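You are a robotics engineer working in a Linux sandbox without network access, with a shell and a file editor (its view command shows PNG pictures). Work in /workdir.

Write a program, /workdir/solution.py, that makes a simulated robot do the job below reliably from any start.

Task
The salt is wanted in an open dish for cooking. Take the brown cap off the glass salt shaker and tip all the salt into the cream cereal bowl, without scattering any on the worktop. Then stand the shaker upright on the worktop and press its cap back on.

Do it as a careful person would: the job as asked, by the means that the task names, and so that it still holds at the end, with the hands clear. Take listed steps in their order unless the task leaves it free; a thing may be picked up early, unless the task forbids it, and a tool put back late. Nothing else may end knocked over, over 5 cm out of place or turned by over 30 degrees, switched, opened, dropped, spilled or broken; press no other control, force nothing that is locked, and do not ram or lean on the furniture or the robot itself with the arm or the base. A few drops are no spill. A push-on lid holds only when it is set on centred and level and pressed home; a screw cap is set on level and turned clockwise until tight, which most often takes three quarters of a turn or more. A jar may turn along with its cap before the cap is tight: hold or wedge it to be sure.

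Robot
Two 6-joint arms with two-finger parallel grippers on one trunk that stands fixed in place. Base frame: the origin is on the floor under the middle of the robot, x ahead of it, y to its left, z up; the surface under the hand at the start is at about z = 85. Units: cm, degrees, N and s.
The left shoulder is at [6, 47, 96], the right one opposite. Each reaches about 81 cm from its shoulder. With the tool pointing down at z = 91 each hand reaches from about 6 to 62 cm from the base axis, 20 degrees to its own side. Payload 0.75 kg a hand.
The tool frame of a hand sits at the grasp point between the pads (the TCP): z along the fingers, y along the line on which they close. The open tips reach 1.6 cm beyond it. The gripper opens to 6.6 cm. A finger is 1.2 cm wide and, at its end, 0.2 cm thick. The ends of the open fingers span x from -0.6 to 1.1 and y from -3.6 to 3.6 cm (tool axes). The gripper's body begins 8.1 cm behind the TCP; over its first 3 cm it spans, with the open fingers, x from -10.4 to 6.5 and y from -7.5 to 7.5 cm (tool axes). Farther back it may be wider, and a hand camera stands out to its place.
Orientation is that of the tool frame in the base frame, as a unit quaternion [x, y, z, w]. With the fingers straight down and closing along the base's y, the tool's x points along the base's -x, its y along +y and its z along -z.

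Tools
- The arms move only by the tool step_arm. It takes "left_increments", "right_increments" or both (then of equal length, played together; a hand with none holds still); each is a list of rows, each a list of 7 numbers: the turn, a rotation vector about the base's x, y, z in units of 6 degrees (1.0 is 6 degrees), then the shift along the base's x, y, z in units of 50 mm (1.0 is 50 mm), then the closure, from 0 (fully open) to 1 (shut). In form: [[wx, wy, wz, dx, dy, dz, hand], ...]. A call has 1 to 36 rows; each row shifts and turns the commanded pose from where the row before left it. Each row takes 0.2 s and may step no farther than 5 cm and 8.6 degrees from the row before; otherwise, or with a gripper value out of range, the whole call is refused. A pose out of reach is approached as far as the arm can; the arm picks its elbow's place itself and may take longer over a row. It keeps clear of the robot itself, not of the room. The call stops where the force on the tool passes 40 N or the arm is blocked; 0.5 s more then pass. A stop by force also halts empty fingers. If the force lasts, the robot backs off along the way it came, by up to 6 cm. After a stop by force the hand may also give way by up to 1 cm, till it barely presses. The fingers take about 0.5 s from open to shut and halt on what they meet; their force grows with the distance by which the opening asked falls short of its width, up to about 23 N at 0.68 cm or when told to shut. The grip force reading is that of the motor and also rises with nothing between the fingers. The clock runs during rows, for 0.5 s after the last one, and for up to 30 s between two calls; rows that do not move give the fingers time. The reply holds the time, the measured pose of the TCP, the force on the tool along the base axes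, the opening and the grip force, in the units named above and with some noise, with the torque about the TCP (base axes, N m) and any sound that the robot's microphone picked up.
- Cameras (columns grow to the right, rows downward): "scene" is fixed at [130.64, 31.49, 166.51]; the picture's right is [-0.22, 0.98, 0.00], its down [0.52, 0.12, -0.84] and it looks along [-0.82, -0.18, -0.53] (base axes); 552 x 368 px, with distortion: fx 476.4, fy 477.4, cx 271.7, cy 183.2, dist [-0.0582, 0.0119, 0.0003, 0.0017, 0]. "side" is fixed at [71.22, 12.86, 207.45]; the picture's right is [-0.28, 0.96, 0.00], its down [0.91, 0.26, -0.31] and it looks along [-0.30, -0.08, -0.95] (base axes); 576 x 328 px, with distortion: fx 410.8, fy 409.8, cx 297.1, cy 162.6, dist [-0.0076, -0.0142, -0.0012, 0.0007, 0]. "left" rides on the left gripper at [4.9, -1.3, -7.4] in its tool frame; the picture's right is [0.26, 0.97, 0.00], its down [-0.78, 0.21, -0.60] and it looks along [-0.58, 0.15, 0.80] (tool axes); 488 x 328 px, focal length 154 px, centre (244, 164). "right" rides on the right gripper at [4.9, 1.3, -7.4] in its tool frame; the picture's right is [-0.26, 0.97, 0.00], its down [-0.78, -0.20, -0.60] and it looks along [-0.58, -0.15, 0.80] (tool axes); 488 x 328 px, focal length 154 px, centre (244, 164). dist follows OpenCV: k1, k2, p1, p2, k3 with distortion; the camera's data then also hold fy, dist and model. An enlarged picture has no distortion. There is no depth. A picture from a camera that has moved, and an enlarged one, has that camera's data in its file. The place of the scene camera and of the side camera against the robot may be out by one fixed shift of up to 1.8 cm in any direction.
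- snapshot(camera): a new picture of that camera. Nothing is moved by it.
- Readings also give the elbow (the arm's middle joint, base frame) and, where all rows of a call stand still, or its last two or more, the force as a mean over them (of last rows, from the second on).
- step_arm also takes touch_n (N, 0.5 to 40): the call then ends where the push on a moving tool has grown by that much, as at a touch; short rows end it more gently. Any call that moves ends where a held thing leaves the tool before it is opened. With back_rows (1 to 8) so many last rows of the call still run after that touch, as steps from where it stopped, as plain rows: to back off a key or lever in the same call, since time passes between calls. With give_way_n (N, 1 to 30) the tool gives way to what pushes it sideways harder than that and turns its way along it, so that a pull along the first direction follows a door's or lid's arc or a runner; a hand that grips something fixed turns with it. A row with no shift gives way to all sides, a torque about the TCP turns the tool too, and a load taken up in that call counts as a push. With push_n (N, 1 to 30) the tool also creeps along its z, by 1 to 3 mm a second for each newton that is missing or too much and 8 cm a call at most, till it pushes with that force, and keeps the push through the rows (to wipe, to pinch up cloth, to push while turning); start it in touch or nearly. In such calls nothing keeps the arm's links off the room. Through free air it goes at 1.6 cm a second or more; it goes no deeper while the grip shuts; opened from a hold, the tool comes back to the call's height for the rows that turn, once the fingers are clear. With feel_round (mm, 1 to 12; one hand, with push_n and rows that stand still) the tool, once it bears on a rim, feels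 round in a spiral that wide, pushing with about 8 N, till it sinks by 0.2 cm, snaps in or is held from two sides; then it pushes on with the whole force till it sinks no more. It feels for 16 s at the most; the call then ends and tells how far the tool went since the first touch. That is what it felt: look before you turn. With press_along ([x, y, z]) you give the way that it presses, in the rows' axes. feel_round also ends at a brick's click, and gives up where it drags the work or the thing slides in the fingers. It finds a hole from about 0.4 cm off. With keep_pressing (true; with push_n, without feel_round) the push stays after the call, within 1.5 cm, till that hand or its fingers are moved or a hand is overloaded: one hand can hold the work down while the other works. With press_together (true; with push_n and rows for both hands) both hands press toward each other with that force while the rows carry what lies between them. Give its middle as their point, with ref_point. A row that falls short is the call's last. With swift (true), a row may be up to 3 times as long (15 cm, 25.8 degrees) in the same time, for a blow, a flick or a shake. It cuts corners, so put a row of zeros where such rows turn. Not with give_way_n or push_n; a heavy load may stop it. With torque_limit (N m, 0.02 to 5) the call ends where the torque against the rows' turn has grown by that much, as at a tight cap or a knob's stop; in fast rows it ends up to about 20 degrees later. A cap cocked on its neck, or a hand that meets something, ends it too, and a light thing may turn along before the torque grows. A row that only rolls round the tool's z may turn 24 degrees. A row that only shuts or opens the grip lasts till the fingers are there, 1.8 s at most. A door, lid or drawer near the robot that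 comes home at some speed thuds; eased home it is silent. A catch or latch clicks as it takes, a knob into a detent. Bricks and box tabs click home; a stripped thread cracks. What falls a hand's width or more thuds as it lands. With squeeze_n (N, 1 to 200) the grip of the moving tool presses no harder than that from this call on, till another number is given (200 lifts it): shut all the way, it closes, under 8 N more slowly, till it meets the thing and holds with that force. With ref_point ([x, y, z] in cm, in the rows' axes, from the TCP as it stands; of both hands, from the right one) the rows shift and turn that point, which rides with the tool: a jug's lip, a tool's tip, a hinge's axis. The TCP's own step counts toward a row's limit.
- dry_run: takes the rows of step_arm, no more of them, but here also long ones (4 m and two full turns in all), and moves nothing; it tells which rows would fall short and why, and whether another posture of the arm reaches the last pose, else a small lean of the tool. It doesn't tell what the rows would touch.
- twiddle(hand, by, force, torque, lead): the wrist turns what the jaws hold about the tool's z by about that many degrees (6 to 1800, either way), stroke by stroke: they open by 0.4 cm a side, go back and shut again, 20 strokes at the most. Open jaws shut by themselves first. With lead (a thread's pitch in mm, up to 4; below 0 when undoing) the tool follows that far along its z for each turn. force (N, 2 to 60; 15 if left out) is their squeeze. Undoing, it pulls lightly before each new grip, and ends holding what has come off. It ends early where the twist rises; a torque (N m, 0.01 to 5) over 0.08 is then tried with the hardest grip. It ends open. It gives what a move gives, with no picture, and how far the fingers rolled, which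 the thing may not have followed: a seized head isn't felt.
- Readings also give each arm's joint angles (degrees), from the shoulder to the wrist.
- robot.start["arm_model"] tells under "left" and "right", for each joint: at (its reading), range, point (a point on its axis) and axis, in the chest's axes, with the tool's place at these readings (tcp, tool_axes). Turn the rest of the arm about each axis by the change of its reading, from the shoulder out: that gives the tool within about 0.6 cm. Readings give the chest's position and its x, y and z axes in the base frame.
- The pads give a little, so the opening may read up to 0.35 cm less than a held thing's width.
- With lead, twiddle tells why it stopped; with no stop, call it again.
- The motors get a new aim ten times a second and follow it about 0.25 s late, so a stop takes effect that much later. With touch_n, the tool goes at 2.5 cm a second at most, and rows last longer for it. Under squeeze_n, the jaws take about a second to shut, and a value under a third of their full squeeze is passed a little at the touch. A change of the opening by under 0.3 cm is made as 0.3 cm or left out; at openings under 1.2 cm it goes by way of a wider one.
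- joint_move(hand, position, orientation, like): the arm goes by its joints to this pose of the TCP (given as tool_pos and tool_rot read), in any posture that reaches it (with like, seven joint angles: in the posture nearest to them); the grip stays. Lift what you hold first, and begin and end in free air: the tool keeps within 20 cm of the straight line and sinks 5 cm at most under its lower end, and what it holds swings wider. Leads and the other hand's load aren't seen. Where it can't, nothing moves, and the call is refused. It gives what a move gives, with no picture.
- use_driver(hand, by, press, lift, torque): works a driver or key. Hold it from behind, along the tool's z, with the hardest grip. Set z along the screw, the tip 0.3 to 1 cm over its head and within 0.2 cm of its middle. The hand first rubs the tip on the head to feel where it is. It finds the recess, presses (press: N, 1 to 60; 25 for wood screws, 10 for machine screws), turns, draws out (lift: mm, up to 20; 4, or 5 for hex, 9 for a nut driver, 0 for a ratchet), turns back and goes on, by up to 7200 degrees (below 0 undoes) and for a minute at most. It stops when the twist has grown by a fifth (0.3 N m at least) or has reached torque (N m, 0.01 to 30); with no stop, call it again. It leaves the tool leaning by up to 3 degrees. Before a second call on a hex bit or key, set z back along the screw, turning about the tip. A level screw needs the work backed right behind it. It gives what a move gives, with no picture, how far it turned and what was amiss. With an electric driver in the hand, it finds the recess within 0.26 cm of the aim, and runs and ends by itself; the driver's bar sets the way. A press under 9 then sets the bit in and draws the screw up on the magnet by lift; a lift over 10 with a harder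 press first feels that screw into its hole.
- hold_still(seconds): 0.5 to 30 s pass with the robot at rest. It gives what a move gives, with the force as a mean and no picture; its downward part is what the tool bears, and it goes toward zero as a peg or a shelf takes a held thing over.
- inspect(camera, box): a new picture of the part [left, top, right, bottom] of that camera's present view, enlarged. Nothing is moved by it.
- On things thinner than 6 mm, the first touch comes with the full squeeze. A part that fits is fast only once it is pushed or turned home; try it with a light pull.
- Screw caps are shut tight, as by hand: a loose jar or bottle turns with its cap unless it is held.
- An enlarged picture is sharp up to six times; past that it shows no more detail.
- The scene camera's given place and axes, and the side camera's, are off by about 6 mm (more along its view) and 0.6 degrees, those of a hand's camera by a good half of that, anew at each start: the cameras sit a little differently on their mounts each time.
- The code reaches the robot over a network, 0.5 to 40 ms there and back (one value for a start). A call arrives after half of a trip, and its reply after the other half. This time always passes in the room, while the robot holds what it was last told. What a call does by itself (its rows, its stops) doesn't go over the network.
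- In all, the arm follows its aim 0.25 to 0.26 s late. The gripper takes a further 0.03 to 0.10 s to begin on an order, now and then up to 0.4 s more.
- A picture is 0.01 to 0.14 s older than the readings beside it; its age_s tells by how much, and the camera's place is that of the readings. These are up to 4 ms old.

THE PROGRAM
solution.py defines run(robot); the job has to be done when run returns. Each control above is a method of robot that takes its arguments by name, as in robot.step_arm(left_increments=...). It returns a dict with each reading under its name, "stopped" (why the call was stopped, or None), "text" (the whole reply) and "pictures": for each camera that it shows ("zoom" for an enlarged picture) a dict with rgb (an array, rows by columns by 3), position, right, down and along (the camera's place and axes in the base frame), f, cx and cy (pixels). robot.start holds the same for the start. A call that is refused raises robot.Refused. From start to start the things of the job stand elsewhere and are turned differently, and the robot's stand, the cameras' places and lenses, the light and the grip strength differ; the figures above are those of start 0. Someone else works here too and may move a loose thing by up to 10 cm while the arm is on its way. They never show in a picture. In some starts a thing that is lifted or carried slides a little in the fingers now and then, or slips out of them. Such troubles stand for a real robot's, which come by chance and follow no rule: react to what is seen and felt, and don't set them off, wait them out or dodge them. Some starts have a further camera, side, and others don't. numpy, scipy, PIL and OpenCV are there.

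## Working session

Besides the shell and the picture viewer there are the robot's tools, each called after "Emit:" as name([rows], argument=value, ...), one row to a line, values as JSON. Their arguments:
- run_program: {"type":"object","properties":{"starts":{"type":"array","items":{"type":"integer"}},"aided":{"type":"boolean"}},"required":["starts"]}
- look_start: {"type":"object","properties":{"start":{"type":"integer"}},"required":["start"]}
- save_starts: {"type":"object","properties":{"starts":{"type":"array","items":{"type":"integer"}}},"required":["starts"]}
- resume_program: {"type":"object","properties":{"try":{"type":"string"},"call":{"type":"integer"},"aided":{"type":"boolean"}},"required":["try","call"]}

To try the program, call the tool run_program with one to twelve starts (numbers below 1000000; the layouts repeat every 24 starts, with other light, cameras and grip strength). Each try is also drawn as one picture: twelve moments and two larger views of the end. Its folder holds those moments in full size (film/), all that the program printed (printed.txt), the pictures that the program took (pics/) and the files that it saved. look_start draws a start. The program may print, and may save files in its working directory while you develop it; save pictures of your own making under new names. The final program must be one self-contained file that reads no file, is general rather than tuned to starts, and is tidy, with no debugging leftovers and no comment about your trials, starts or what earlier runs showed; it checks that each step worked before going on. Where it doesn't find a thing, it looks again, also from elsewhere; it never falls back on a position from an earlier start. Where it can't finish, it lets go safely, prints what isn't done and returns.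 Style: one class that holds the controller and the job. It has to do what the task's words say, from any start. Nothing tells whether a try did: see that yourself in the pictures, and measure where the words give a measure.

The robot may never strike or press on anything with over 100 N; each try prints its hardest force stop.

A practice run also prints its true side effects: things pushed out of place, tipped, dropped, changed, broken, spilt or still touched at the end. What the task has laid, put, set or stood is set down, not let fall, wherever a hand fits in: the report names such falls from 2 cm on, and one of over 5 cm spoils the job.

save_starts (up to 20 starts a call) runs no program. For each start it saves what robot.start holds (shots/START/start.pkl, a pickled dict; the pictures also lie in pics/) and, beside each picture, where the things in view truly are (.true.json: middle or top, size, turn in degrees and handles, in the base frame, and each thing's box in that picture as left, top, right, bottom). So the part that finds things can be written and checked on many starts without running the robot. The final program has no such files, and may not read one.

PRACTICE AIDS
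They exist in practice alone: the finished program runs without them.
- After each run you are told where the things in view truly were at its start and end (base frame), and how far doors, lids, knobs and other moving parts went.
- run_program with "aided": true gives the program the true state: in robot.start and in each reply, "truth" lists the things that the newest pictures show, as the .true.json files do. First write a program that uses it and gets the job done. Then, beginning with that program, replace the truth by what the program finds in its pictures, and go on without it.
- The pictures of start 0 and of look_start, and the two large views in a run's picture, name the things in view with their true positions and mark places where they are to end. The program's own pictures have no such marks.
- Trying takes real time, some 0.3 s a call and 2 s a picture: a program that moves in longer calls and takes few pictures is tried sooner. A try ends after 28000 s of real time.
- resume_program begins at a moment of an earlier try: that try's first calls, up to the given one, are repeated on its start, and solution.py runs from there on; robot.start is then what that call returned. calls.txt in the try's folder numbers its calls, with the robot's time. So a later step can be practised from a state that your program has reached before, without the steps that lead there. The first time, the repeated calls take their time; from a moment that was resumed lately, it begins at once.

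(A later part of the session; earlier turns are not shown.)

View /workdir/dev/t.png

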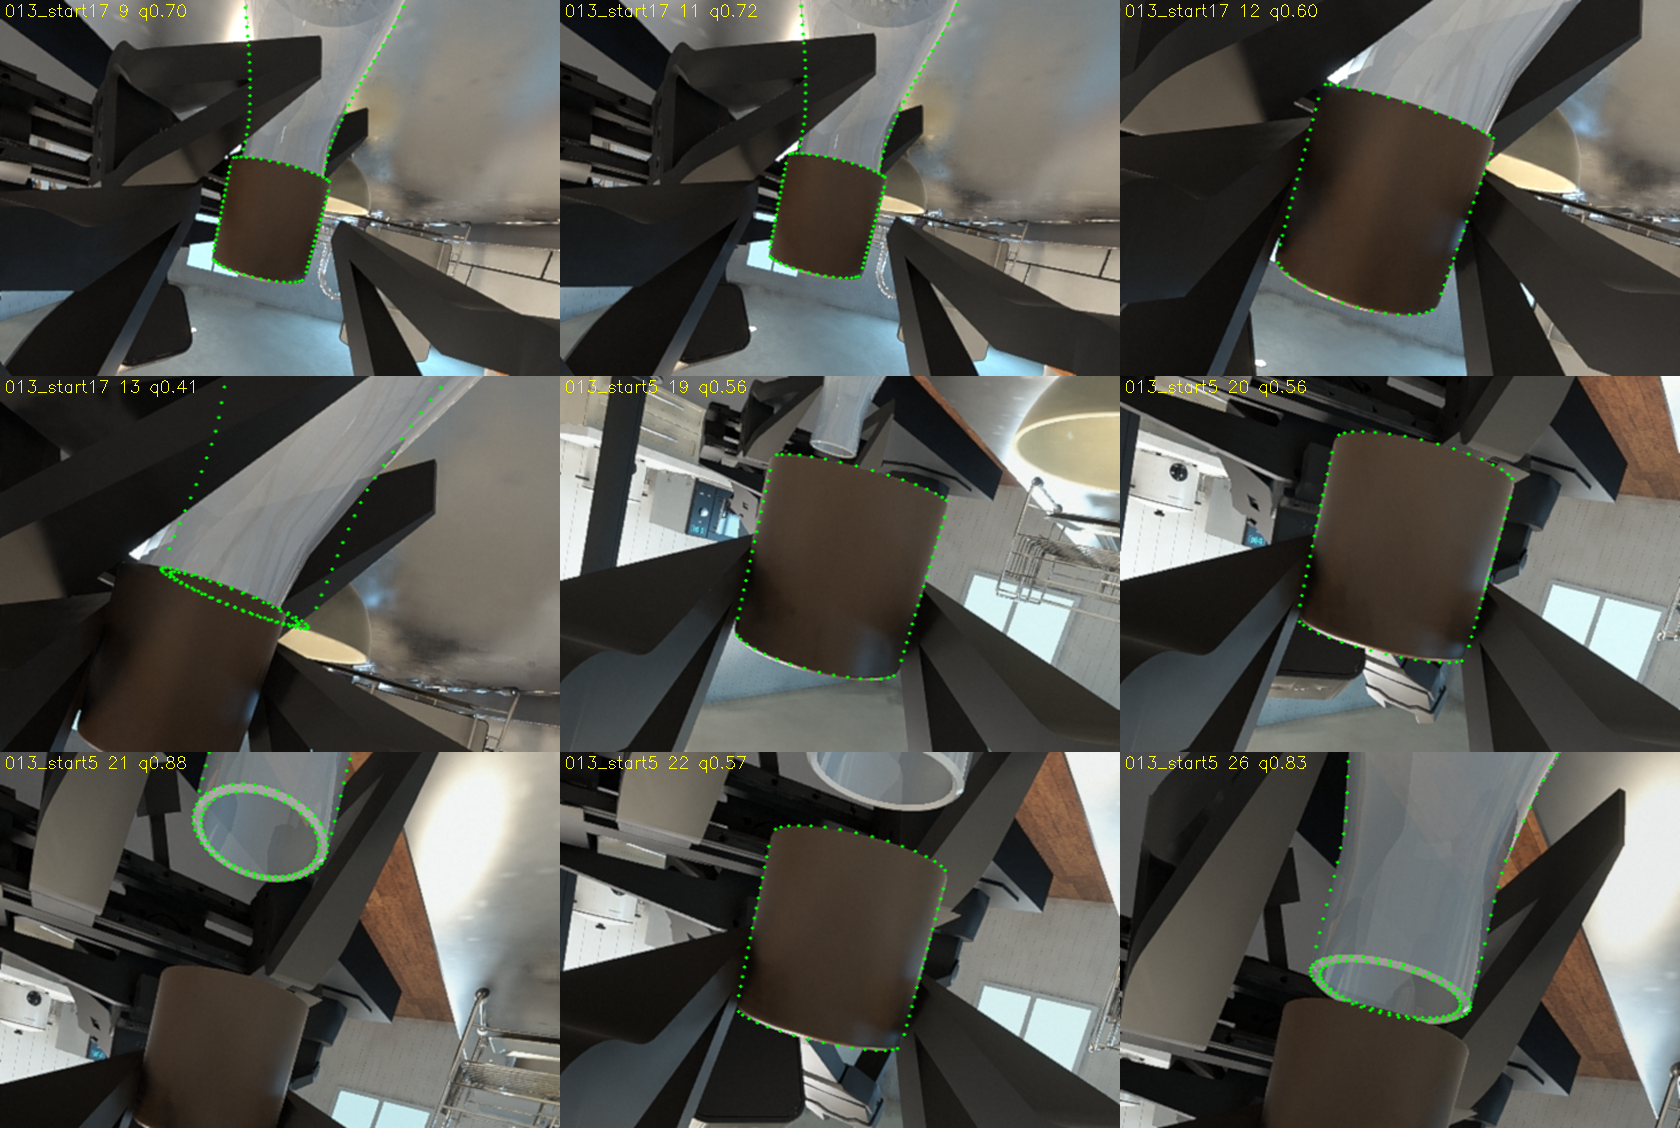

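```bash
cd /workdir/dev && wc -l main.py && sed -n 1,420p main.py
```

```text
767 main.py
"""Uncap the salt shaker, empty it into the cereal bowl, stand it up and press the cap back on.

The right hand holds the shaker by its neck and pours; the left hand works the cap. Things are
found by their outlines, and every grip and fit is guided by the camera of the hand that makes it.
Lengths are in cm, angles in degrees.
"""
import cv2
import numpy as np
from scipy.interpolate import PchipInterpolator
from scipy.ndimage import gaussian_filter, gaussian_filter1d
from scipy.spatial.transform import Rotation

UP = np.array([0.0, 0.0, 1.0])
TOP = 85.0
CAP_R, CAP_H, CAP_MID = 1.85, 3.6, 11.0
MOUTH_R, MOUTH_INNER_R, MOUTH_H = 1.58, 1.39, 10.4
BOWL_R, BOWL_H = 7.4, 6.8
GLASS_R = PchipInterpolator([0.3, 1, 1.5, 2, 3, 4, 5, 6, 7, 8, 8.5, 9.2, MOUTH_H],
                            [2.68, 2.79, 2.82, 2.81, 2.68, 2.49, 2.19, 1.88, 1.65, 1.5, 1.5, 1.53, MOUTH_R])

# Grips on the standing shaker: height over the worktop, pitch of the tool, opening beforehand.
NECK_GRIP = (7.1, 15.0, 6.6)
CAP_GRIP = (11.8, 25.0, 5.5)
FULL_OPENING = 6.6
PARKED = {'left': np.array([28, 44, TOP + 32]), 'right': np.array([25, -26, TOP + 33])}
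# Pouring: roll and pitch of the tool; the mouth's place ahead of, left of and above the bowl's foot.
POUR_ENTRY = [(0, 15, -4, -2, 20), (35, 15, -4, -2, 19), (65, 15, -4, -2, 17)]
POUR = [(85, 15, 0, -2.5, 14.3), (130, 15, 0, -2.2, 13.7), (150, 13, 0, -1.2, 14.3), (180, 6, 0, 0, 16.5)]
POUR_EXIT = [(130, 15, 0, -1, 16), (70, 15, 0, 0, 18), (0, 15, 0, 0, 20.5)]
# Balls (x, y, z, radius) in the tool frame that enclose a hand.
HULL = np.array([[0.3, side * y, z, r] for side in (1, -1)
                 for y, z, r in ((3.4, 0.5, 1), (4, -3, 1.7), (4.5, -6, 2.5), (5.3, -9.7, 2.8))]
                + [[0, 0, -9.7, 3], [4.2, 0, -8.5, 2.6], [-5, 0, -10.5, 3], [-9.5, 0, -10.5, 3.2],
                   [0, 0, -14, 3.8], [0, 0, -19, 3.8]])


# Geometry

def length(v):
    return np.linalg.norm(v, axis=-1)


def unit(v):
    return v / np.linalg.norm(v, axis=-1, keepdims=True)


def turn_matrix(vector):
    return Rotation.from_rotvec(vector, degrees=True).as_matrix()


def turn_vector(matrix):
    return Rotation.from_matrix(matrix).as_rotvec(degrees=True)


def angle(a, b):
    return np.degrees(np.arctan2(length(np.cross(a, b)), a @ b))


def align(a, b):
    """The shortest turn that takes direction a to direction b."""
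    normal = np.cross(a, b)
    return turn_matrix(normal / max(length(normal), 1e-9) * angle(a, b))


def euler(a, b, c):
    angles = np.stack(np.broadcast_arrays(a, b, c), -1)
    return Rotation.from_euler('ZYZ', angles.reshape(-1, 3), degrees=True).as_matrix().reshape(angles.shape + (3,))


def attitude(yaw, pitch, roll=0.0):
    """Tool axes for fingers that point along yaw and by pitch below level."""
    return euler(yaw, np.add(pitch, 90.0), roll)


def heading(yaw):
    return attitude(yaw, 0.0)[..., 2]


def on_top(place, height):
    """The point at this height over the worktop, straight above or below place."""
    return np.asarray(place) * [1, 1, 0] + (TOP + height) * UP


def level_grid(low, high, height, step):
    x, y = np.meshgrid(np.arange(low[0], high[0], step), np.arange(low[1], high[1], step), indexing='ij')
    return np.stack([x, y, np.full_like(x, TOP + height)], -1)


def bowl_clearance(centres, radii, bowl):
    """The least gap between a set of balls and the bowl."""
    beside = np.maximum(length((centres - bowl)[..., :2]) - BOWL_R, 0)
    above = np.maximum(centres[..., 2] - TOP - BOWL_H, 0)
    return (np.hypot(beside, above) - radii).min(-1)


def hand_clearance(place, axes, bowl):
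    return bowl_clearance(place[..., None, :] + HULL[:, :3] @ np.swapaxes(axes, -1, -2), HULL[:, 3], bowl)


# Outlines. Each takes the eye in the thing's frame (z along its axis, x toward the eye) and gives
# rows of (point, tangent, point inside), and which of these rows border on the brown cap.

def flank(height, radius, eye):
    cosine = (radius + np.gradient(radius, height) * (eye[2] - height)) / eye[0]
    sine = np.sqrt(np.clip(1 - cosine ** 2, 0, 1))
    sides = [np.c_[radius * cosine, side * radius * sine, height] for side in (1, -1)]
    return np.vstack([np.stack([x, np.gradient(x, axis=0), x * UP], 1)[np.abs(cosine) < 0.95] for x in sides])


def arc(height, radius, middle, half, count):
    a = middle + np.linspace(-half, half, count)
    points = np.c_[radius * np.cos(a), radius * np.sin(a), np.full(count, height)]
    return np.stack([points, np.cross(UP, points), 0 * points], 1)


def glass_flank(eye, origin, low, high):
    height = np.arange(low, high, 0.25)
    return flank(height - origin, GLASS_R(height), eye)


def cap_shape(eye):
    height = np.linspace(-1, 1, 16) * (CAP_H / 2 - 0.25)
    near = np.arccos(min(CAP_R / eye[0], 1))
    parts = [flank(height, np.full(16, CAP_R), eye)]
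    for end in (CAP_H / 2, -CAP_H / 2):
        faces_eye = (eye[2] - end) * end > 0
        parts.append(arc(end, CAP_R, np.pi, np.pi - near - 0.25, 16) if faces_eye
                     else arc(end, CAP_R, 0, near - 0.25, 16))
    rows = np.vstack(parts)
    return rows, np.ones(len(rows), bool)


def capped_shape(eye):
    """The closed shaker, about the middle of its cap."""
    cap, _ = cap_shape(eye)
    rows = np.vstack([cap, glass_flank(eye, CAP_MID, 1, 8.9)])
    return rows, np.arange(len(rows)) < len(cap)


def open_shape(eye):
    """The open shaker, about the middle of its mouth."""
    rims = [arc(0, r, 0, 3.07, 44) for r in (MOUTH_R, MOUTH_INNER_R)] if eye[2] > 0 else [arc(0, MOUTH_R, 0, 1.2, 24)]
    rows = np.vstack(rims + [glass_flank(eye, MOUTH_H, 1, MOUTH_H - 0.2)])
    return rows, np.zeros(len(rows), bool)


def rim_shape(eye):
    """The bowl's rim, about its middle."""
    return arc(0, BOWL_R, 0, 3.1, 80), np.zeros(80, bool)


# Pictures

def project(picture, points):
    offset = points - picture['position']
    depth = np.maximum(offset @ picture['along'], 0.3)
    x, y = offset @ picture['right'] / depth, offset @ picture['down'] / depth
    if 'dist' in picture:
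        k1, k2, p1, p2, _ = picture['dist']
        s = np.minimum(x * x + y * y, 1.5)
        k = 1 + k1 * s + k2 * s * s
        x, y = x * k + 2 * p1 * x * y + p2 * (s + 2 * x * x), y * k + p1 * (s + 2 * y * y) + 2 * p2 * x * y
    return np.stack([picture['cx'] + picture['f'] * x, picture['cy'] + picture.get('fy', picture['f']) * y], -1)


def pixels_per_cm(picture, point):
    return picture['f'] / max((point - picture['position']) @ picture['along'], 3.0)


def inside(picture, pixels, margin=2):
    size = np.array(picture['rgb'].shape[1::-1])
    return np.all((pixels >= margin) & (pixels < size - margin), -1)


def sample(image, pixels):
    table = pixels.astype(np.float32).reshape(-1, pixels.shape[-2], 2)
    values = cv2.remap(image, table, None, cv2.INTER_LINEAR, borderMode=cv2.BORDER_REPLICATE)
    return values.reshape(pixels.shape[:-1] + image.shape[2:])


def tones(picture, blur):
    """Redness, yellowness and brightness of each pixel, on a log scale."""
    red, green, blue = cv2.split(np.log(cv2.GaussianBlur(picture['rgb'], (0, 0), blur).astype(np.float32) + 4))
    return np.dstack([red - green, green - blue, green])


def brownish(tone):
    red, yellow = tone[..., 0], tone[..., 1]
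    return (np.clip((red + yellow - 0.1) / 0.25, 0, 1) * np.clip(red / 0.15, 0, 1)
            * np.exp(-0.5 * ((red - yellow - 0.03) / 0.15) ** 2))


def creamy(tone):
    return np.exp(-0.5 * (((tone[..., 0] - 0.07) / 0.2) ** 2 + ((tone[..., 1] - 0.22) / 0.3) ** 2))


def cap_likeness(picture, centre):
    """How much each pixel resembles the brownest colour round the supposed middle of the cap."""
    tone = tones(picture, 1.0)
    x, y = np.meshgrid(*[np.linspace(-1.3, 1.3, 11)] * 2)
    patch = sample(tone, project(picture, centre + np.outer(x, picture['right']) + np.outer(y, picture['down'])))
    own = np.median(patch[np.argsort(-brownish(patch))[:70]], 0)
    hue = own[:2] / max(length(own[:2]), 1e-6)
    off = tone - own
    spread = (off[..., :2] @ hue / 0.16) ** 2 + (off[..., :2] @ [hue[1], -hue[0]] / 0.08) ** 2 + (off[..., 2] / 0.8) ** 2
    return (np.exp(-0.5 * spread) * min(1.0, 2 * brownish(own))).astype(np.float32)


def view_frame(picture, centre, axis):
    side = unit(np.cross(axis, picture['position'] - centre + 1e-6))
    return np.column_stack([np.cross(side, axis), side, axis])


def outline(picture, shape, centre, axis):
    """A shape's outline points, their pixels, the outward normals there, and which are the cap's."""
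    frame = view_frame(picture, centre, axis)
    rows, on_cap = shape((picture['position'] - centre) @ frame)
    points, tangents, inner = np.moveaxis(rows @ frame.T, 1, 0)
    pixels = project(picture, centre + points)
    normals = unit((project(picture, centre + points + 0.01 * tangents) - pixels)[:, ::-1] * [1, -1] + 1e-12)
    normals[np.sum(normals * (pixels - project(picture, centre + inner)), 1) < 0] *= -1
    return centre + points, pixels, normals, on_cap


def scan(picture, shape, colour, grid):
    """The places of a level grid where the upright shape best matches the picture, best first."""
    scale = pixels_per_cm(picture, grid.mean((0, 1)))
    blur = max(0.9, 0.2 * scale)
    red, green, blue = cv2.split(np.log(picture['rgb'].astype(np.float32) + 20))
    layers = np.dstack([(red + green + blue) / 3, 2 * (red - green), 2 * (green - blue)])
    du, dv = (blur * gaussian_filter(layers, (blur, blur, 0), order=order) for order in ((0, 1, 0), (1, 0, 0)))
    tensor = np.dstack([(du * du).sum(2), 2 * (du * dv).sum(2), (dv * dv).sum(2)])
    score = 0.3 + 0.7 * colour(sample(tones(picture, 1.6 * blur), project(picture, grid)))
    for i in range(0, grid.shape[0], 20):
        for j in range(0, grid.shape[1], 20):
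            tile = grid[i:i + 20, j:j + 20]
            middle = tile.mean((0, 1))
            points, _, normals, _ = outline(picture, shape, middle, UP)
            pixels, (u, v) = project(picture, tile[:, :, None] + (points - middle)[::2]), normals[::2].T
            local = sample(tensor, pixels)
            across = np.abs((local * np.c_[u * u, u * v, v * v]).sum(-1))
            edge = np.maximum(np.sqrt(across) - 1.5 * np.sqrt(np.abs(local[..., 0] + local[..., 2] - across)), 0)
            score[i:i + 20, j:j + 20] *= (edge / (edge + 0.018) * inside(picture, pixels)).mean(-1)
    found = []
    for _ in range(3):
        best = np.unravel_index(score.argmax(), score.shape)
        found.append((score[best], grid[best]))
        score[length(grid - grid[best]) < 4] = 0
    return found


def edge_profiles(picture, likeness, shape, centre, axis, reach):
    """Edge strength across the outline at each of its points, and how each moves with the pose."""
    points, pixels, normals, on_cap = outline(picture, shape, centre, axis)
    shown = inside(picture, pixels, 3)
    points, pixels, normals, on_cap = points[shown], pixels[shown], normals[shown], on_cap[shown]
    if len(points) < 12:
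        return None
    scale = pixels_per_cm(picture, centre)
    half = int(reach * scale) + 8
    strips = (pixels[:, None, None] + np.arange(-half, half + 1)[:, None] * normals[:, None, None]
              + np.linspace(-3, 3, 5)[:, None, None] * (normals[:, ::-1] * [1, -1])[:, None, None])
    light = np.log(sample(picture['rgb'], strips).astype(np.float32) + 20)
    across = length(gaussian_filter1d(light.mean(1), 1.0, axis=1, order=1))
    along = length(gaussian_filter1d(light[:, 3:].mean(1) - light[:, :2].mean(1), 1.5, axis=1)) / 4.5
    edge = np.maximum(across - along, 0)
    strength = edge / (edge + 0.03)
    if on_cap.any():
        k, n = max(2, int(0.06 * scale)), 2 * half + 1
        brown = np.pad(sample(likeness, strips).mean(1), ((0, 0), (4 * k, 4 * k)), 'edge')
        within, beyond = np.maximum(brown[:, 3 * k:3 * k + n], 0.8 * brown[:, k:k + n]), brown[:, 5 * k:5 * k + n]
        border = 2 * edge / (edge + 0.06) * np.sqrt(within) * (1 - 0.7 * beyond) + 0.3 * np.maximum(within - beyond, 0)
        strength[on_cap] = border[on_cap]
    moves = list(np.eye(3)) + [np.radians(np.cross(e, points - centre)) for e in np.eye(3)]
    jacobian = np.stack([np.sum(normals * (project(picture, points + 0.01 * m) - pixels), 1) / 0.01 for m in moves], 1)
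    return strength * inside(picture, strips[:, 2], 1), jacobian, on_cap


def fit(picture, shape, centre, axis, doubt):
    """Centre, axis and quality of the best pose near the given one; doubt is (across, deep, tilt)."""
    random = np.random.default_rng(0)
    likeness = cap_likeness(picture, centre)
    sight = unit(centre - picture['position'])
    deep = np.outer(sight, sight)
    basis = np.zeros((6, 5))
    basis[:3, :3] = doubt[0] * (np.eye(3) - deep) + doubt[1] * deep
    basis[3:, 3:] = doubt[2] * view_frame(picture, centre, axis)[:, :2]
    weights = np.linspace(2, 0.05, 60) ** 2
    weights /= weights.sum()
    state, covariance = np.zeros(5), np.eye(5)
    for stage in range(5):
        pose = centre + basis[:3] @ state, turn_matrix(basis[3:] @ state) @ axis
        spread = basis @ np.linalg.cholesky(covariance)
        reach = 3 * np.linalg.norm((np.eye(3) - deep) @ spread[:3], 2) + 0.3 * np.linalg.norm(spread[3:], 2) + 0.1
        profiles = edge_profiles(picture, likeness, shape, *pose, min(reach, 4))
        if profiles is None:
            return centre, axis, 0.0
        strength, jacobian, on_cap = profiles
        half, rows = strength.shape[1] // 2, np.arange(len(strength))
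        if stage == 4:
            met = strength[:, half - 1:half + 2].max(1) / np.where(on_cap, 2, 1)
            return *pose, met.mean()
        gain, origin = jacobian @ basis, state
        for _ in range(4):
            root = np.linalg.cholesky(covariance)
            soft = gaussian_filter1d(strength, max(0.6, np.median(length(gain @ root)) / 5), axis=1)
            soft *= strength.max(1).mean() / max(soft.max(1).mean(), 1e-6)
            trials = np.vstack([state, state + random.standard_normal((1500, 5)) @ root.T])
            share, index = np.modf(np.clip((trials - origin) @ gain.T + half, 0, 2 * half - 1e-3))
            index = index.astype(int)
            score = (soft[rows, index] * (1 - share) + soft[rows, index + 1] * share).sum(1) - 0.5 * (trials ** 2).sum(1)
            best = trials[np.argsort(-score)[:len(weights)]]
            state = weights @ best
            covariance = ((best - state).T * weights) @ (best - state) + 0.15 * covariance + 1e-7 * np.eye(5)
        if stage < 2:
            covariance = 2 * covariance


class SaltJob:
    """Controls the two arms and does the job. A step that goes wrong raises RuntimeError."""

    def __init__(self, robot):
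        self.robot = robot
        self.reading = robot.start
        self.fixed = [name for name in ('side', 'scene') if name in robot.start['pictures']]
        self.shoulder, self.links = {}, {}
        for hand, model in robot.start['arm_model'].items():
            joints = np.array([model['point'][i] for i in (1, 3, 5)] + [model['tcp']])
            self.shoulder[hand] = joints[0] + robot.start['chest position']
            self.links[hand] = length(np.diff(joints, axis=0))
        self.closure = {'left': 0.0, 'right': 0.0}
        self.sounds = []
        self.shaker = self.bowl = self.free_area = None
        self.offset = {'left': np.zeros(3), 'right': np.zeros(3)}  # what a camera sees less the common place
        self.held = {}  # centre and axis, in the tool frame, of what each hand holds
        self.stand = {}  # the tool pose in which each hand took hold
        self.yaw = {}

    # Readings and motion

    def pose(self, hand):
        return np.array(self.reading[hand + '_tool_pos']), Rotation.from_quat(self.reading[hand + '_tool_rot']).as_matrix()

    def holds(self, hand):
        return self.closure[hand] == 1 and self.reading[hand + '_gripper_width'] > 2.3

    def note(self, reply):
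        self.reading = reply
        self.sounds += [line for line in reply['text'].splitlines() if line.startswith('heard')]
        if reply['stopped']:
            raise RuntimeError(reply['stopped'])

    def heard(self, word):
        return any(word in sound for sound in self.sounds)

    def follow(self, hand, poses, pace=3.0):
        """Go from each pose to the next in a straight line, by pace cm or twice as many degrees a row."""
        rows = []
        for (start, before), (end, after) in zip(poses, poses[1:]):
            shift, turn = end - start, turn_vector(after @ before.T)
            count = max(1, int(np.ceil(max(length(shift), length(turn) / 2) / pace)))
            rows += [[*(turn / count / 6).tolist(), *(shift / count / 5).tolist(), self.closure[hand]]] * count
        for first in range(0, len(rows), 36):
            self.note(self.robot.step_arm(**{hand + '_increments': rows[first:first + 36]}))

    def shift(self, hand, by, pace=2.0):
        place, axes = self.pose(hand)
        self.follow(hand, [(place, axes), (place + by, axes)], pace)

    def go(self, hand, place, axes, pace=2.0, within=0.15):
        """Go straight to a pose, and make up for the sag and friction of the joints."""
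        for _ in range(3):
            self.follow(hand, [self.pose(hand), (place, axes)], pace)
            now, now_axes = self.pose(hand)
            if length(place - now) < within and length(turn_vector(axes @ now_axes.T)) < 6 * within:
                break

    def swing(self, hand, place, axes):
        """Go to a pose in free air by even joint motion, which keeps the wrist off its dead point."""
        start, end = self.posture(hand, *self.pose(hand)), self.posture(hand, place, axes)
        steps = np.linspace(0, 1, int(np.abs(end - start).max() / 3.5) + 2)
        self.follow(hand, [self.pose_in(hand, start + (end - start) * s) for s in steps], 4.0)
        self.go(hand, place, axes, within=0.8)

    def set_fingers(self, hand, opening):
        self.closure[hand] = 1 - opening / FULL_OPENING
        self.follow(hand, [self.pose(hand)] * 6)

    def park(self, hand):
        if length(self.pose(hand)[0] - PARKED[hand]) > 6:
            self.swing(hand, PARKED[hand], attitude(0, 90))

    def withdraw(self, hand):
        """Open the fingers and draw the hand back and up from the shaker."""
        place, axes = self.pose(hand)
        self.set_fingers(hand, CAP_GRIP[2])
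        back = -unit(axes[:, 2] * [1, 1, 0])
        rise = max(TOP + 21 - place[2], 0)
        self.follow(hand, [(place, axes), (place + 4 * back + 0.2 * rise * UP, axes), (place + 9 * back + rise * UP, axes)], 2.0)

    # Arm geometry

    def posture(self, hand, place, axes):
        """Azimuth, slopes of upper arm and forearm, and the wrist's roll, bend and roll for a pose."""
        upper, fore, tool = self.links[hand]
        wrist = place - tool * axes[..., 2] - self.shoulder[hand]
        reach = length(wrist)
        azimuth = np.degrees(np.arctan2(wrist[..., 1], wrist[..., 0]))
        slope = np.degrees(np.arcsin(wrist[..., 2] / reach))
        rise, fall = (np.degrees(np.arccos(np.clip((reach ** 2 + a * a - b * b) / (2 * reach * a), -1, 1)))
                      for a, b in ((upper, fore), (fore, upper)))
        local = np.swapaxes(attitude(azimuth, fall - slope), -1, -2) @ axes
        roll, bend, twist = np.degrees([np.arctan2(local[..., 1, 2], local[..., 0, 2]),
                                        np.arccos(np.clip(local[..., 2, 2], -1, 1)),
                                        np.arctan2(local[..., 2, 1], -local[..., 2, 0])])
        return np.array([azimuth, slope + rise, slope - fall, roll, bend, twist])

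    def pose_in(self, hand, posture):
        upper, fore = attitude(posture[0], -posture[1:3])
        axes = fore @ euler(*posture[3:])
```

```bash
cd /workdir/dev && sed -n 420,900p main.py; cat mkd.sh; cat wrap.py; cat fits.py
```

```text
        axes = fore @ euler(*posture[3:])
        return self.shoulder[hand] + self.links[hand] @ [upper[:, 2], fore[:, 2], axes[:, 2]], axes

    def slack(self, hand, place, axes, side):
        """Room to the arm's limits, about in cm, with the wrist bent to one side (1 left, -1 right)."""
        _, _, _, roll, bend, twist = self.posture(hand, place, axes)
        reach = length(place - self.links[hand][2] * axes[..., 2] - self.shoulder[hand])
        sideways = side * np.degrees(np.arcsin(np.sin(np.radians(roll)) * np.sin(np.radians(bend))))
        return np.min([self.links[hand][:2].sum() - 2.5 - reach, reach - 18, (sideways - 6) / 3,
                       (118 - bend) / 3, (170 - np.abs(roll)) / 5, (170 - np.abs(twist)) / 5], 0)

    # Planning

    @staticmethod
    def look_pose(place, yaw):
        return on_top(place, 19) - 8 * heading(yaw), attitude(yaw, 40)

    def grip_room(self, hand, places, yaws, grip, side):
        """Room for this grip and the way to it, for each place of the shaker (rows) and yaw (columns)."""
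        height, pitch, _ = grip
        places = places[:, None]
        poses = [(on_top(places, height + up) - back * heading(yaws), attitude(yaws, pitch)) for back, up in ((0.3, 0), (4, 2))]
        poses.append(self.look_pose(places, yaws))
        return np.min([np.minimum(self.slack(hand, *pose, side), hand_clearance(*pose, self.bowl) - 0.5) for pose in poses], 0)

    def two_hand_room(self, places):
        """For each place: the room for both hands at once, and the yaws of the right and left one."""
        yaws = np.arange(-30.0, 75, 3)
        right = self.grip_room('right', places, yaws, NECK_GRIP, -1)
        left = self.grip_room('left', places, yaws - 110, CAP_GRIP, -1)
        apart = (yaws[:, None] - (yaws - 110) - 118) / 4
        room = np.minimum(np.minimum(right[:, :, None], left[:, None]), apart).reshape(len(places), -1)
        i, j = np.divmod(room.argmax(1), len(yaws))
        return room.max(1), yaws[i], yaws[j] - 110

    def better_place(self):
        """A place where both hands have more room at the shaker, or None if it stands well enough."""
        here = self.two_hand_room(self.shaker[None])[0][0]
        places = level_grid(*self.free_area, CAP_MID, 2.0).reshape(-1, 3)
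        places = places[length((places - self.bowl)[:, :2]) > BOWL_R + 7]
        room = self.two_hand_room(places)[0]
        best = np.argmax(np.minimum(room, 4) - 0.03 * length(places - self.shaker))
        return places[best] if here < min(1.8, room[best] - 1) else None

    def carry_plan(self, goal):
        """The hand to carry the shaker to goal, and its yaws at both ends."""
        plans = []
        for hand in self.shoulder:
            toward = self.shaker - self.shoulder[hand]
            yaws = np.degrees(np.arctan2(toward[1], toward[0])) + np.arange(-54.0, 55, 3)
            for side in (1, -1):
                room = np.minimum(self.grip_room(hand, np.array([self.shaker, goal]), yaws, NECK_GRIP, side), 6)
                room = np.minimum(room[0][:, None], room[1]) - 0.01 * np.abs(yaws[:, None] - yaws)
                i, j = np.unravel_index(room.argmax(), room.shape)
                plans.append((room[i, j], hand, yaws[i], yaws[j]))
        room, *plan = max(plans)
        if room < -1.5:
            raise RuntimeError('neither hand has room to take the shaker')
        return plan

    def pour_poses(self, rim, yaw, stages):
        """Tool poses that put the held shaker through these stages over the bowl with this rim."""
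        mouth, axis = self.held['right']
        level = align(axis, UP @ attitude(0, NECK_GRIP[1]))
        poses = []
        for roll, pitch, ahead, left, height in stages:
            axes = attitude(yaw, pitch, -roll) @ level
            aim = rim + ahead * heading(yaw) + left * heading(yaw + 90) + (height - BOWL_H) * UP
            poses.append((aim - axes @ mouth, axes))
        return poses

    def pour_yaw(self, rim):
        def merit(yaw):
            room = min(self.slack('right', *pose, -1) for pose in self.pour_poses(rim, yaw, POUR_ENTRY + POUR))
            return min(room, 4) - abs(yaw) / 25
        return max(np.arange(-45.0, 46, 5), key=merit)

    # Seeing

    def snapshot(self, camera):
        return self.robot.snapshot(camera=camera)['pictures'][camera]

    def close_up(self, camera, view, points, margin):
        """An enlarged picture of these points, which the camera's whole picture view shows."""
        size = np.array(view['rgb'].shape[1::-1])
        pixels = project(view, np.array(points))
        extent = np.ptp(pixels, axis=0) + 2 * margin * pixels_per_cm(view, np.mean(points, 0))
        box = size * np.clip((extent / size).max(), 1 / 6, 1)
        corner = np.clip((pixels.min(0) + pixels.max(0) - box) / 2, 0, size - box)
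        box = [int(round(edge)) for edge in (*corner, *(corner + box))]
        return self.robot.inspect(camera=camera, box=box)['pictures']['zoom']

    def measure(self, camera, shape, centre, axis, doubt, view=None, span=(2, -7)):
        """Centre and axis of a shape that is about here, from a close-up of that span of it, or None."""
        picture = self.close_up(camera, view or self.snapshot(camera), [centre + s * axis for s in span], 1.8 + doubt[0])
        centre, axis, quality = fit(picture, shape, centre, axis, doubt)
        return (centre, axis) if quality > 0.4 else None

    def find_shaker(self, camera, view, low, high):
        doubt = (0.3, 0.3, 1.5) if camera in self.fixed else (0.4, 1.5, 4)
        for score, place in scan(view, capped_shape, brownish, level_grid(low, high, CAP_MID, 0.3)):
            found = score > 0.25 and self.measure(camera, capped_shape, place, UP, doubt, view, (2, -10))
            if found:
                return found
        return None

    @staticmethod
    def find_bowl(view, low, high):
        score, rim = scan(view, rim_shape, creamy, level_grid(low, high, BOWL_H, 0.35))[0]
        return rim if score > 0.5 else None

    def survey(self, cameras, with_shaker=True):
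        """Look for the bowl and the closed shaker, note their places, and tell whether both were seen."""
        low, high = (24, -48), (80, 38)
        bowl = shaker = None
        for camera in cameras:
            view = self.snapshot(camera)
            rim = self.find_bowl(view, low, high)
            if rim is not None and bowl is not None:
                self.offset.setdefault(camera, rim - bowl)
            offset = self.offset.get(camera, np.zeros(3))
            if rim is not None and bowl is None:
                self.offset[camera] = offset
                self.bowl = bowl = on_top(rim - offset, BOWL_H)
            if with_shaker and shaker is None:
                found = self.find_shaker(camera, view, low, high)
                if found:
                    self.shaker = shaker = on_top(found[0] - offset, CAP_MID)
            if bowl is not None and (shaker is not None or not with_shaker) and set(cameras) <= set(self.offset):
                break
        return bowl is not None and (shaker is not None or not with_shaker)

    def find_things(self):
        """Find shaker and bowl with the fixed cameras, and failing that with the hands' own."""
        self.shaker = self.bowl = None
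        self.survey(self.fixed)
        for hand in self.shoulder:
            self.park(hand)
        if self.shaker is None or self.bowl is None:
            self.survey(self.fixed)
        for hand, y in (('left', 12), ('right', -18), ('left', 0), ('right', 0)):
            if self.shaker is None or self.bowl is None:
                self.swing(hand, np.array([32.0, y, TOP + 30]), attitude(-np.sign(self.shoulder[hand][1]) * 20, 80))
                self.survey([hand])
                self.park(hand)
        if self.shaker is None or self.bowl is None:
            raise RuntimeError('the shaker or the bowl is nowhere to be seen')
        if self.free_area is None:
            (x, y, _), (bowl_x, bowl_y, _) = self.shaker, self.bowl
            self.free_area = (min(x, bowl_x, 42), bowl_y + 4), (max(x, bowl_x, 56), max(y, bowl_y + 22) + 1)

    def held_pose(self, hand):
        place, axes = self.pose(hand)
        centre, axis = self.held[hand]
        return place + axes @ centre, axes @ axis

    def note_held(self, hand, centre, axis):
        place, axes = self.pose(hand)
        self.held[hand] = (centre - place) @ axes, axis @ axes

    def check_held(self, hand, shape, view=None):
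        """See how the thing lies in the fingers, since it may have slid."""
        if not self.holds(hand):
            raise RuntimeError(f'the {hand} hand has lost its hold')
        view = view or self.snapshot(hand)
        span = (2, -2) if shape is cap_shape else (1.5, -8)
        for doubt in ((0.3, 0.3, 4), (0.8, 0.6, 12)):
            found = self.measure(hand, shape, *self.held_pose(hand), doubt, view, span)
            if found:
                return self.note_held(hand, *found)
        raise RuntimeError(f'the {hand} camera does not show what the hand holds')

    # Taking and setting down

    def sight_shaker(self, hand, yaw):
        """Bring the hand up to the closed shaker; its cap and axis as this hand sees them."""
        expected = self.shaker + self.offset[hand]
        self.swing(hand, *self.look_pose(expected, yaw))
        found = self.find_shaker(hand, self.snapshot(hand), expected - 13, expected + 13)
        if not found:
            raise RuntimeError(f'the {hand} camera does not show the shaker')
        if not self.holds('right'):
            before = np.array([self.shaker, self.bowl])
            self.survey(self.fixed)
            if length(np.array([self.shaker, self.bowl]) - before).max() > 2.5 or length(found[0] - expected) > 7:
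                raise RuntimeError('the shaker or the bowl has been moved')
        self.offset[hand] = found[0] - self.shaker
        return found

    def take_hold(self, hand, yaw, grip):
        """Close in on the closed shaker under the hand camera's guidance, and grip it."""
        height, pitch, opening = grip
        cap, axis = self.sight_shaker(hand, yaw)
        self.set_fingers(hand, opening)
        for back, up in ((5.5, 3), (3, 0.5), (0.3, 0), (0.3, 0), (0.3, 0)):
            lean = align(UP, axis)
            place = cap + (height + up - CAP_MID) * axis - back * lean @ heading(yaw)
            if length(place - self.pose(hand)[0]) < 0.2:
                break
            self.go(hand, place, lean @ attitude(yaw, pitch), 1.5, 0.15 + 0.1 * up)
            found = self.measure(hand, capped_shape, cap, axis, (0.6, 0.7, 3) if back > 5 else (0.35, 0.4, 2))
            if not found:
                raise RuntimeError('the shaker is no longer where it was seen')
            cap, axis = found[0], unit(axis + found[1])
        self.set_fingers(hand, 0)
        if not self.holds(hand):
            raise RuntimeError(f'the {hand} hand has closed on nothing')
        self.note_held(hand, cap, axis)
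        self.stand[hand] = cap, axis

    def lower(self, hand, way, limit):
        """Go on along way in short steps till the hand is held up; tell whether it was."""
        gone = [self.pose(hand)[0] @ way]
        while gone[-1] - gone[0] < limit:
            self.shift(hand, 0.6 * way, 0.3)
            gone.append(self.pose(hand)[0] @ way)
            if len(gone) > 3 and gone[-1] - gone[-3] < 0.3:
                return True
        return False

    def set_down(self, hand, centre, axis, yaw):
        """Stand the held shaker up so that its measured point comes to centre, and loosen the grip."""
        point, own_axis = self.held[hand]
        axes = align(attitude(yaw, NECK_GRIP[1]) @ own_axis, axis) @ attitude(yaw, NECK_GRIP[1])
        place = centre - axes @ point
        self.go(hand, place + max(self.pose(hand)[0][2] - place[2], 3) * axis, axes, within=0.8)
        self.go(hand, place + 1.5 * axis, axes, 1.5, 0.3)
        if not self.lower(hand, -axis, 5):
            raise RuntimeError('the shaker has not met the worktop')
        self.shift(hand, 1.2 * axis)
        self.set_fingers(hand, 4.8)

    # The steps of the job

    def move_shaker(self, goal):
        hand, yaw, end_yaw = self.carry_plan(goal)
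        self.take_hold(hand, yaw, NECK_GRIP)
        cap, axis = self.stand[hand]
        along = np.linspace(0, 1, 12)
        path, yaws = self.shaker + np.outer(along, goal - self.shaker), yaw + along * (end_yaw - yaw)
        gap = min(hand_clearance(on_top(path, NECK_GRIP[0] + 2), attitude(yaws, NECK_GRIP[1]), self.bowl).min(),
                  bowl_clearance(on_top(path, 3), 2.8, self.bowl))
        place, axes = self.pose(hand)
        self.go(hand, place + (3.5 if gap > 1 else 10) * UP, axes, 1.5, 0.6)
        self.check_held(hand, capped_shape)
        self.set_down(hand, goal + self.offset[hand], turn_matrix((end_yaw - yaw) * UP) @ axis, end_yaw)
        self.withdraw(hand)
        self.park(hand)

    def hold_shaker(self):
        """Grip the shaker's neck at a place where the other hand can get at the cap."""
        self.find_things()
        goal = self.better_place()
        if goal is not None:
            self.move_shaker(goal)
            self.find_things()
        room, self.yaw['right'], self.yaw['left'] = (column[0] for column in self.two_hand_room(self.shaker[None]))
        if room < -1:
            raise RuntimeError('there is no room for both hands at the shaker')
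        self.take_hold('right', self.yaw['right'], NECK_GRIP)

    def take_cap_off(self):
        self.take_hold('left', self.yaw['left'], CAP_GRIP)
        cap, axis = self.stand['left']
        self.shift('left', 5.5 * axis, 0.5)
        view = self.snapshot('left')
        self.check_held('left', cap_shape, view)
        mouth = cap + (MOUTH_H - CAP_MID) * axis
        if not self.measure('left', open_shape, mouth, axis, (0.5, 0.6, 3), view, (0.5, -2.5)):
            raise RuntimeError('the mouth of the shaker has not come free')
        cap, axis = self.held['right']
        self.held['right'] = cap + (MOUTH_H - CAP_MID) * axis, axis
        place, axes = self.pose('left')
        self.go('left', place - max(10, self.bowl[1] + 30 - place[1]) * heading(self.yaw['left']), axes, within=0.8)

    def pour(self):
        hand = 'right'
        self.survey(self.fixed, with_shaker=False)
        place, axes = self.pose(hand)
        self.go(hand, place + 9.5 * UP, axes, 1.5, 0.8)
        self.check_held(hand, open_shape)
        rim = self.bowl + self.offset[hand]
        yaw = self.pour_yaw(rim)
        self.follow(hand, [self.pose(hand)] + self.pour_poses(rim, yaw, POUR_ENTRY), 2.5)
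        self.go(hand, *self.pour_poses(rim, yaw, POUR_ENTRY)[-1], within=0.5)
        view = self.snapshot(hand)
        rim, _, quality = fit(view, rim_shape, rim, UP, (1.5, 1.2, 3))
        if quality < 0.35:
            raise RuntimeError('the bowl is not under the hand')
        self.check_held(hand, open_shape, view)
        poses = self.pour_poses(rim, yaw, POUR)
        self.go(hand, *poses[0], within=0.4)
        self.follow(hand, [self.pose(hand)] + poses[1:], 1.7)
        self.note(self.robot.hold_still(seconds=2.5))
        self.snapshot(hand)
        self.follow(hand, [self.pose(hand)] + self.pour_poses(rim, yaw, POUR_EXIT), 3.5)

    def stand_shaker(self):
        self.check_held('right', open_shape)
        cap, axis = self.stand['right']
        self.set_down('right', cap + (MOUTH_H - CAP_MID) * axis, axis, self.yaw['right'])

    def press_cap_on(self):
        hand = 'left'
        cap, axis = self.stand[hand]
        mouth = cap + (MOUTH_H - CAP_MID) * axis
        usual = align(UP, axis) @ attitude(self.yaw[hand], CAP_GRIP[1])
        self.check_held(hand, cap_shape)
        for gap in (3, 1.6, 0.9, 0.9, 0.9, 0.9):
            centre, own_axis = self.held[hand]
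            axes = align(usual @ own_axis, axis) @ usual
            self.go(hand, mouth + (gap + CAP_H / 2) * axis - axes @ centre, axes, 1.5, 0.06 * gap + 0.03)
            view = self.snapshot(hand)
            if gap > 1:
                self.check_held(hand, cap_shape, view)
            found = self.measure(hand, open_shape, mouth, axis, (0.8, 0.8, 2) if gap > 2 else (0.25, 0.3, 1.5), view, (0.5, -2.5))
            if not found:
                raise RuntimeError('the left camera does not show the mouth of the shaker')
            mouth = found[0]
            centre, own_axis = self.held_pose(hand)
            if gap < 1 and length(np.cross(centre - CAP_H / 2 * own_axis - mouth, axis)) < 0.1:
                break
        self.sounds.clear()
        start, pushed = self.pose(hand)[0], 0.0
        while not self.heard('snap') and pushed - (start - self.pose(hand)[0]) @ axis < 4.5:
            self.shift(hand, -0.6 * axis, 0.3)
            pushed += 0.6
        self.shift(hand, 0.6 * (pushed - (start - self.pose(hand)[0]) @ axis) * axis, 0.6)
        if not self.heard('snap'):
            raise RuntimeError('the cap has not snapped home')

    def leave(self):
        for hand in ('left', 'right'):
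            self.withdraw(hand)
        for hand in ('left', 'right'):
            self.park(hand)

    def run(self):
        self.hold_shaker()
        self.take_cap_off()
        self.pour()
        self.stand_shaker()
        self.press_cap_on()
        self.leave()


def run(robot):
    SaltJob(robot).run()
#!/bin/bash
cd /workdir; (cat dev/main.py; echo "TRACED='park withdraw better_place carry_plan pour_yaw find_things sight_shaker take_hold lower set_down move_shaker hold_shaker take_cap_off pour stand_shaker press_cap_on leave'.split()"; [ -n "$1" ] && cat dev/$1.py; cat dev/wrap.py) > solution.py


# ---- development wrapper ----
import sys as _sys, traceback as _tb, pickle as _pk
np.set_printoptions(precision=2, suppress=True, linewidth=220, legacy='1.25')
_G = dict(job=None, n=0, truth=None, fits=[], depth=0)
def _p(*a):
    j = _G['job']; print('%6.1f' % (j.reading['time_s'] if j else 0), ' ' * _G['depth'], *a, file=_G['log'], flush=True)
def _true():
    T = _G['truth'] or []
    return ' '.join('%s%s/%d' % (t['name'][:4], t['centre'], t['tilt']) for t in T if t['name'] in ('salt shaker', 'cereal bowl') or (t['name'] == 'lid' and abs(max(t['size']) - 3.7) < .15 and min(t['size']) > 3))
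class _R:
    def __init__(s, r): s.r = r; s.start = r.start; s.Refused = r.Refused
    def __getattr__(s, n):
        def f(**k):
            r = getattr(s.r, n)(**k); _G['n'] += 1
            if r.get('truth'): _G['truth'] = r['truth']
            if n in ('step_arm', 'hold_still'):
                h = 'left' if 'left_increments' in k else 'right'
                extra = [l for l in r['text'].split('\n') if l.startswith(('heard', 'stop')) or 'short' in l or 'reach' in l]
                _p('  #%d %s %s n=%d' % (_G['n'], n[:4], h[0], len(k.get(h + '_increments', []))), np.array(r[h + '_tool_pos']), 'q', np.round(np.delete(r[h + '_joint angles'], 2)), 'F', np.round(r[h + '_ft_force']), 'w', r[h + '_gripper_width'], *extra)
            return r
        return f
_fit, _scan = fit, scan
def fit(picture, shape, centre, axis, doubt):
    c, a, q = _fit(picture, shape, centre, axis, doubt); i = len(_G['fits'])
    _p('  #%d FIT%d' % (_G['n'], i), shape.__name__, c, np.degrees(a[:2]).round(1), 'd', c - centre, 'q %.2f' % q, '|', _true())
    _G['fits'].append(dict(pic=picture, shape=shape.__name__, centre=centre, axis=axis, doubt=doubt, out=(c, a, q), truth=_G['truth'], t=_G['job'].reading['time_s']))
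    return c, a, q
def scan(picture, shape, colour, grid, *a, **k):
    r = _scan(picture, shape, colour, grid, *a, **k); _p('  #%d SCAN' % _G['n'], shape.__name__, *['%.2f %s' % (x[0], x[1][:2].round(1)) for x in r], '|', _true()); return r
def _trace(name):
    f = getattr(SaltJob, name)
    def g(self, *a, **k):
        _p('>', name, *[x for x in a if not isinstance(x, dict) and not callable(x) and np.size(x) < 5]); _G['depth'] += 1
        try:
            r = f(self, *a, **k)
            if r is not None: _p('=', name, r)
            return r
        except Exception as e:
            _p('!', name, repr(e)); raise
        finally: _G['depth'] -= 1
    setattr(SaltJob, name, g)
for _n in TRACED:
    if hasattr(SaltJob, _n): _trace(_n)
def run(robot):
    _G['log'] = open('log.txt', 'w'); job = _G['job'] = SaltJob(_R(robot))
    try: job.run()
    except Exception: _p(_tb.format_exc()); print('EXC', _tb.format_exc().strip().split('\n')[-1])
    _pk.dump(_G['fits'], open('fits.pkl', 'wb'))
import sys,pickle; sys.path.insert(0,'dev')
import main; from main import *
def draw(f,out=None):
    c,a,q=out or f['out']; im=f['pic']['rgb'].copy(); _,px,_,_=outline(f['pic'],getattr(main,f['shape']),c,a)
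    for u,v in px:
        if abs(u)<2000 and abs(v)<2000: cv2.circle(im,(int(u*16),int(v*16)),14,(0,255,0),-1,cv2.LINE_AA,4)
    return im,q
if __name__=='__main__':
    ims=[]
    for a in sys.argv[1:]:
        r,ids=a.split(':'); F=pickle.load(open(f'runs/{r}/fits.pkl','rb'))
        for i in eval('['+ids+']'):
            im,q=draw(F[i]); im=cv2.resize(im,(560,376),interpolation=cv2.INTER_CUBIC); cv2.putText(im,f'{r} {i} q{q:.2f}',(4,16),0,.55,(255,255,0),1); ims.append(im)
    while len(ims)%3: ims.append(0*ims[0])
    cv2.imwrite('dev/t.png',np.vstack([np.hstack(ims[i:i+3]) for i in range(0,len(ims),3)])[...,::-1])
```

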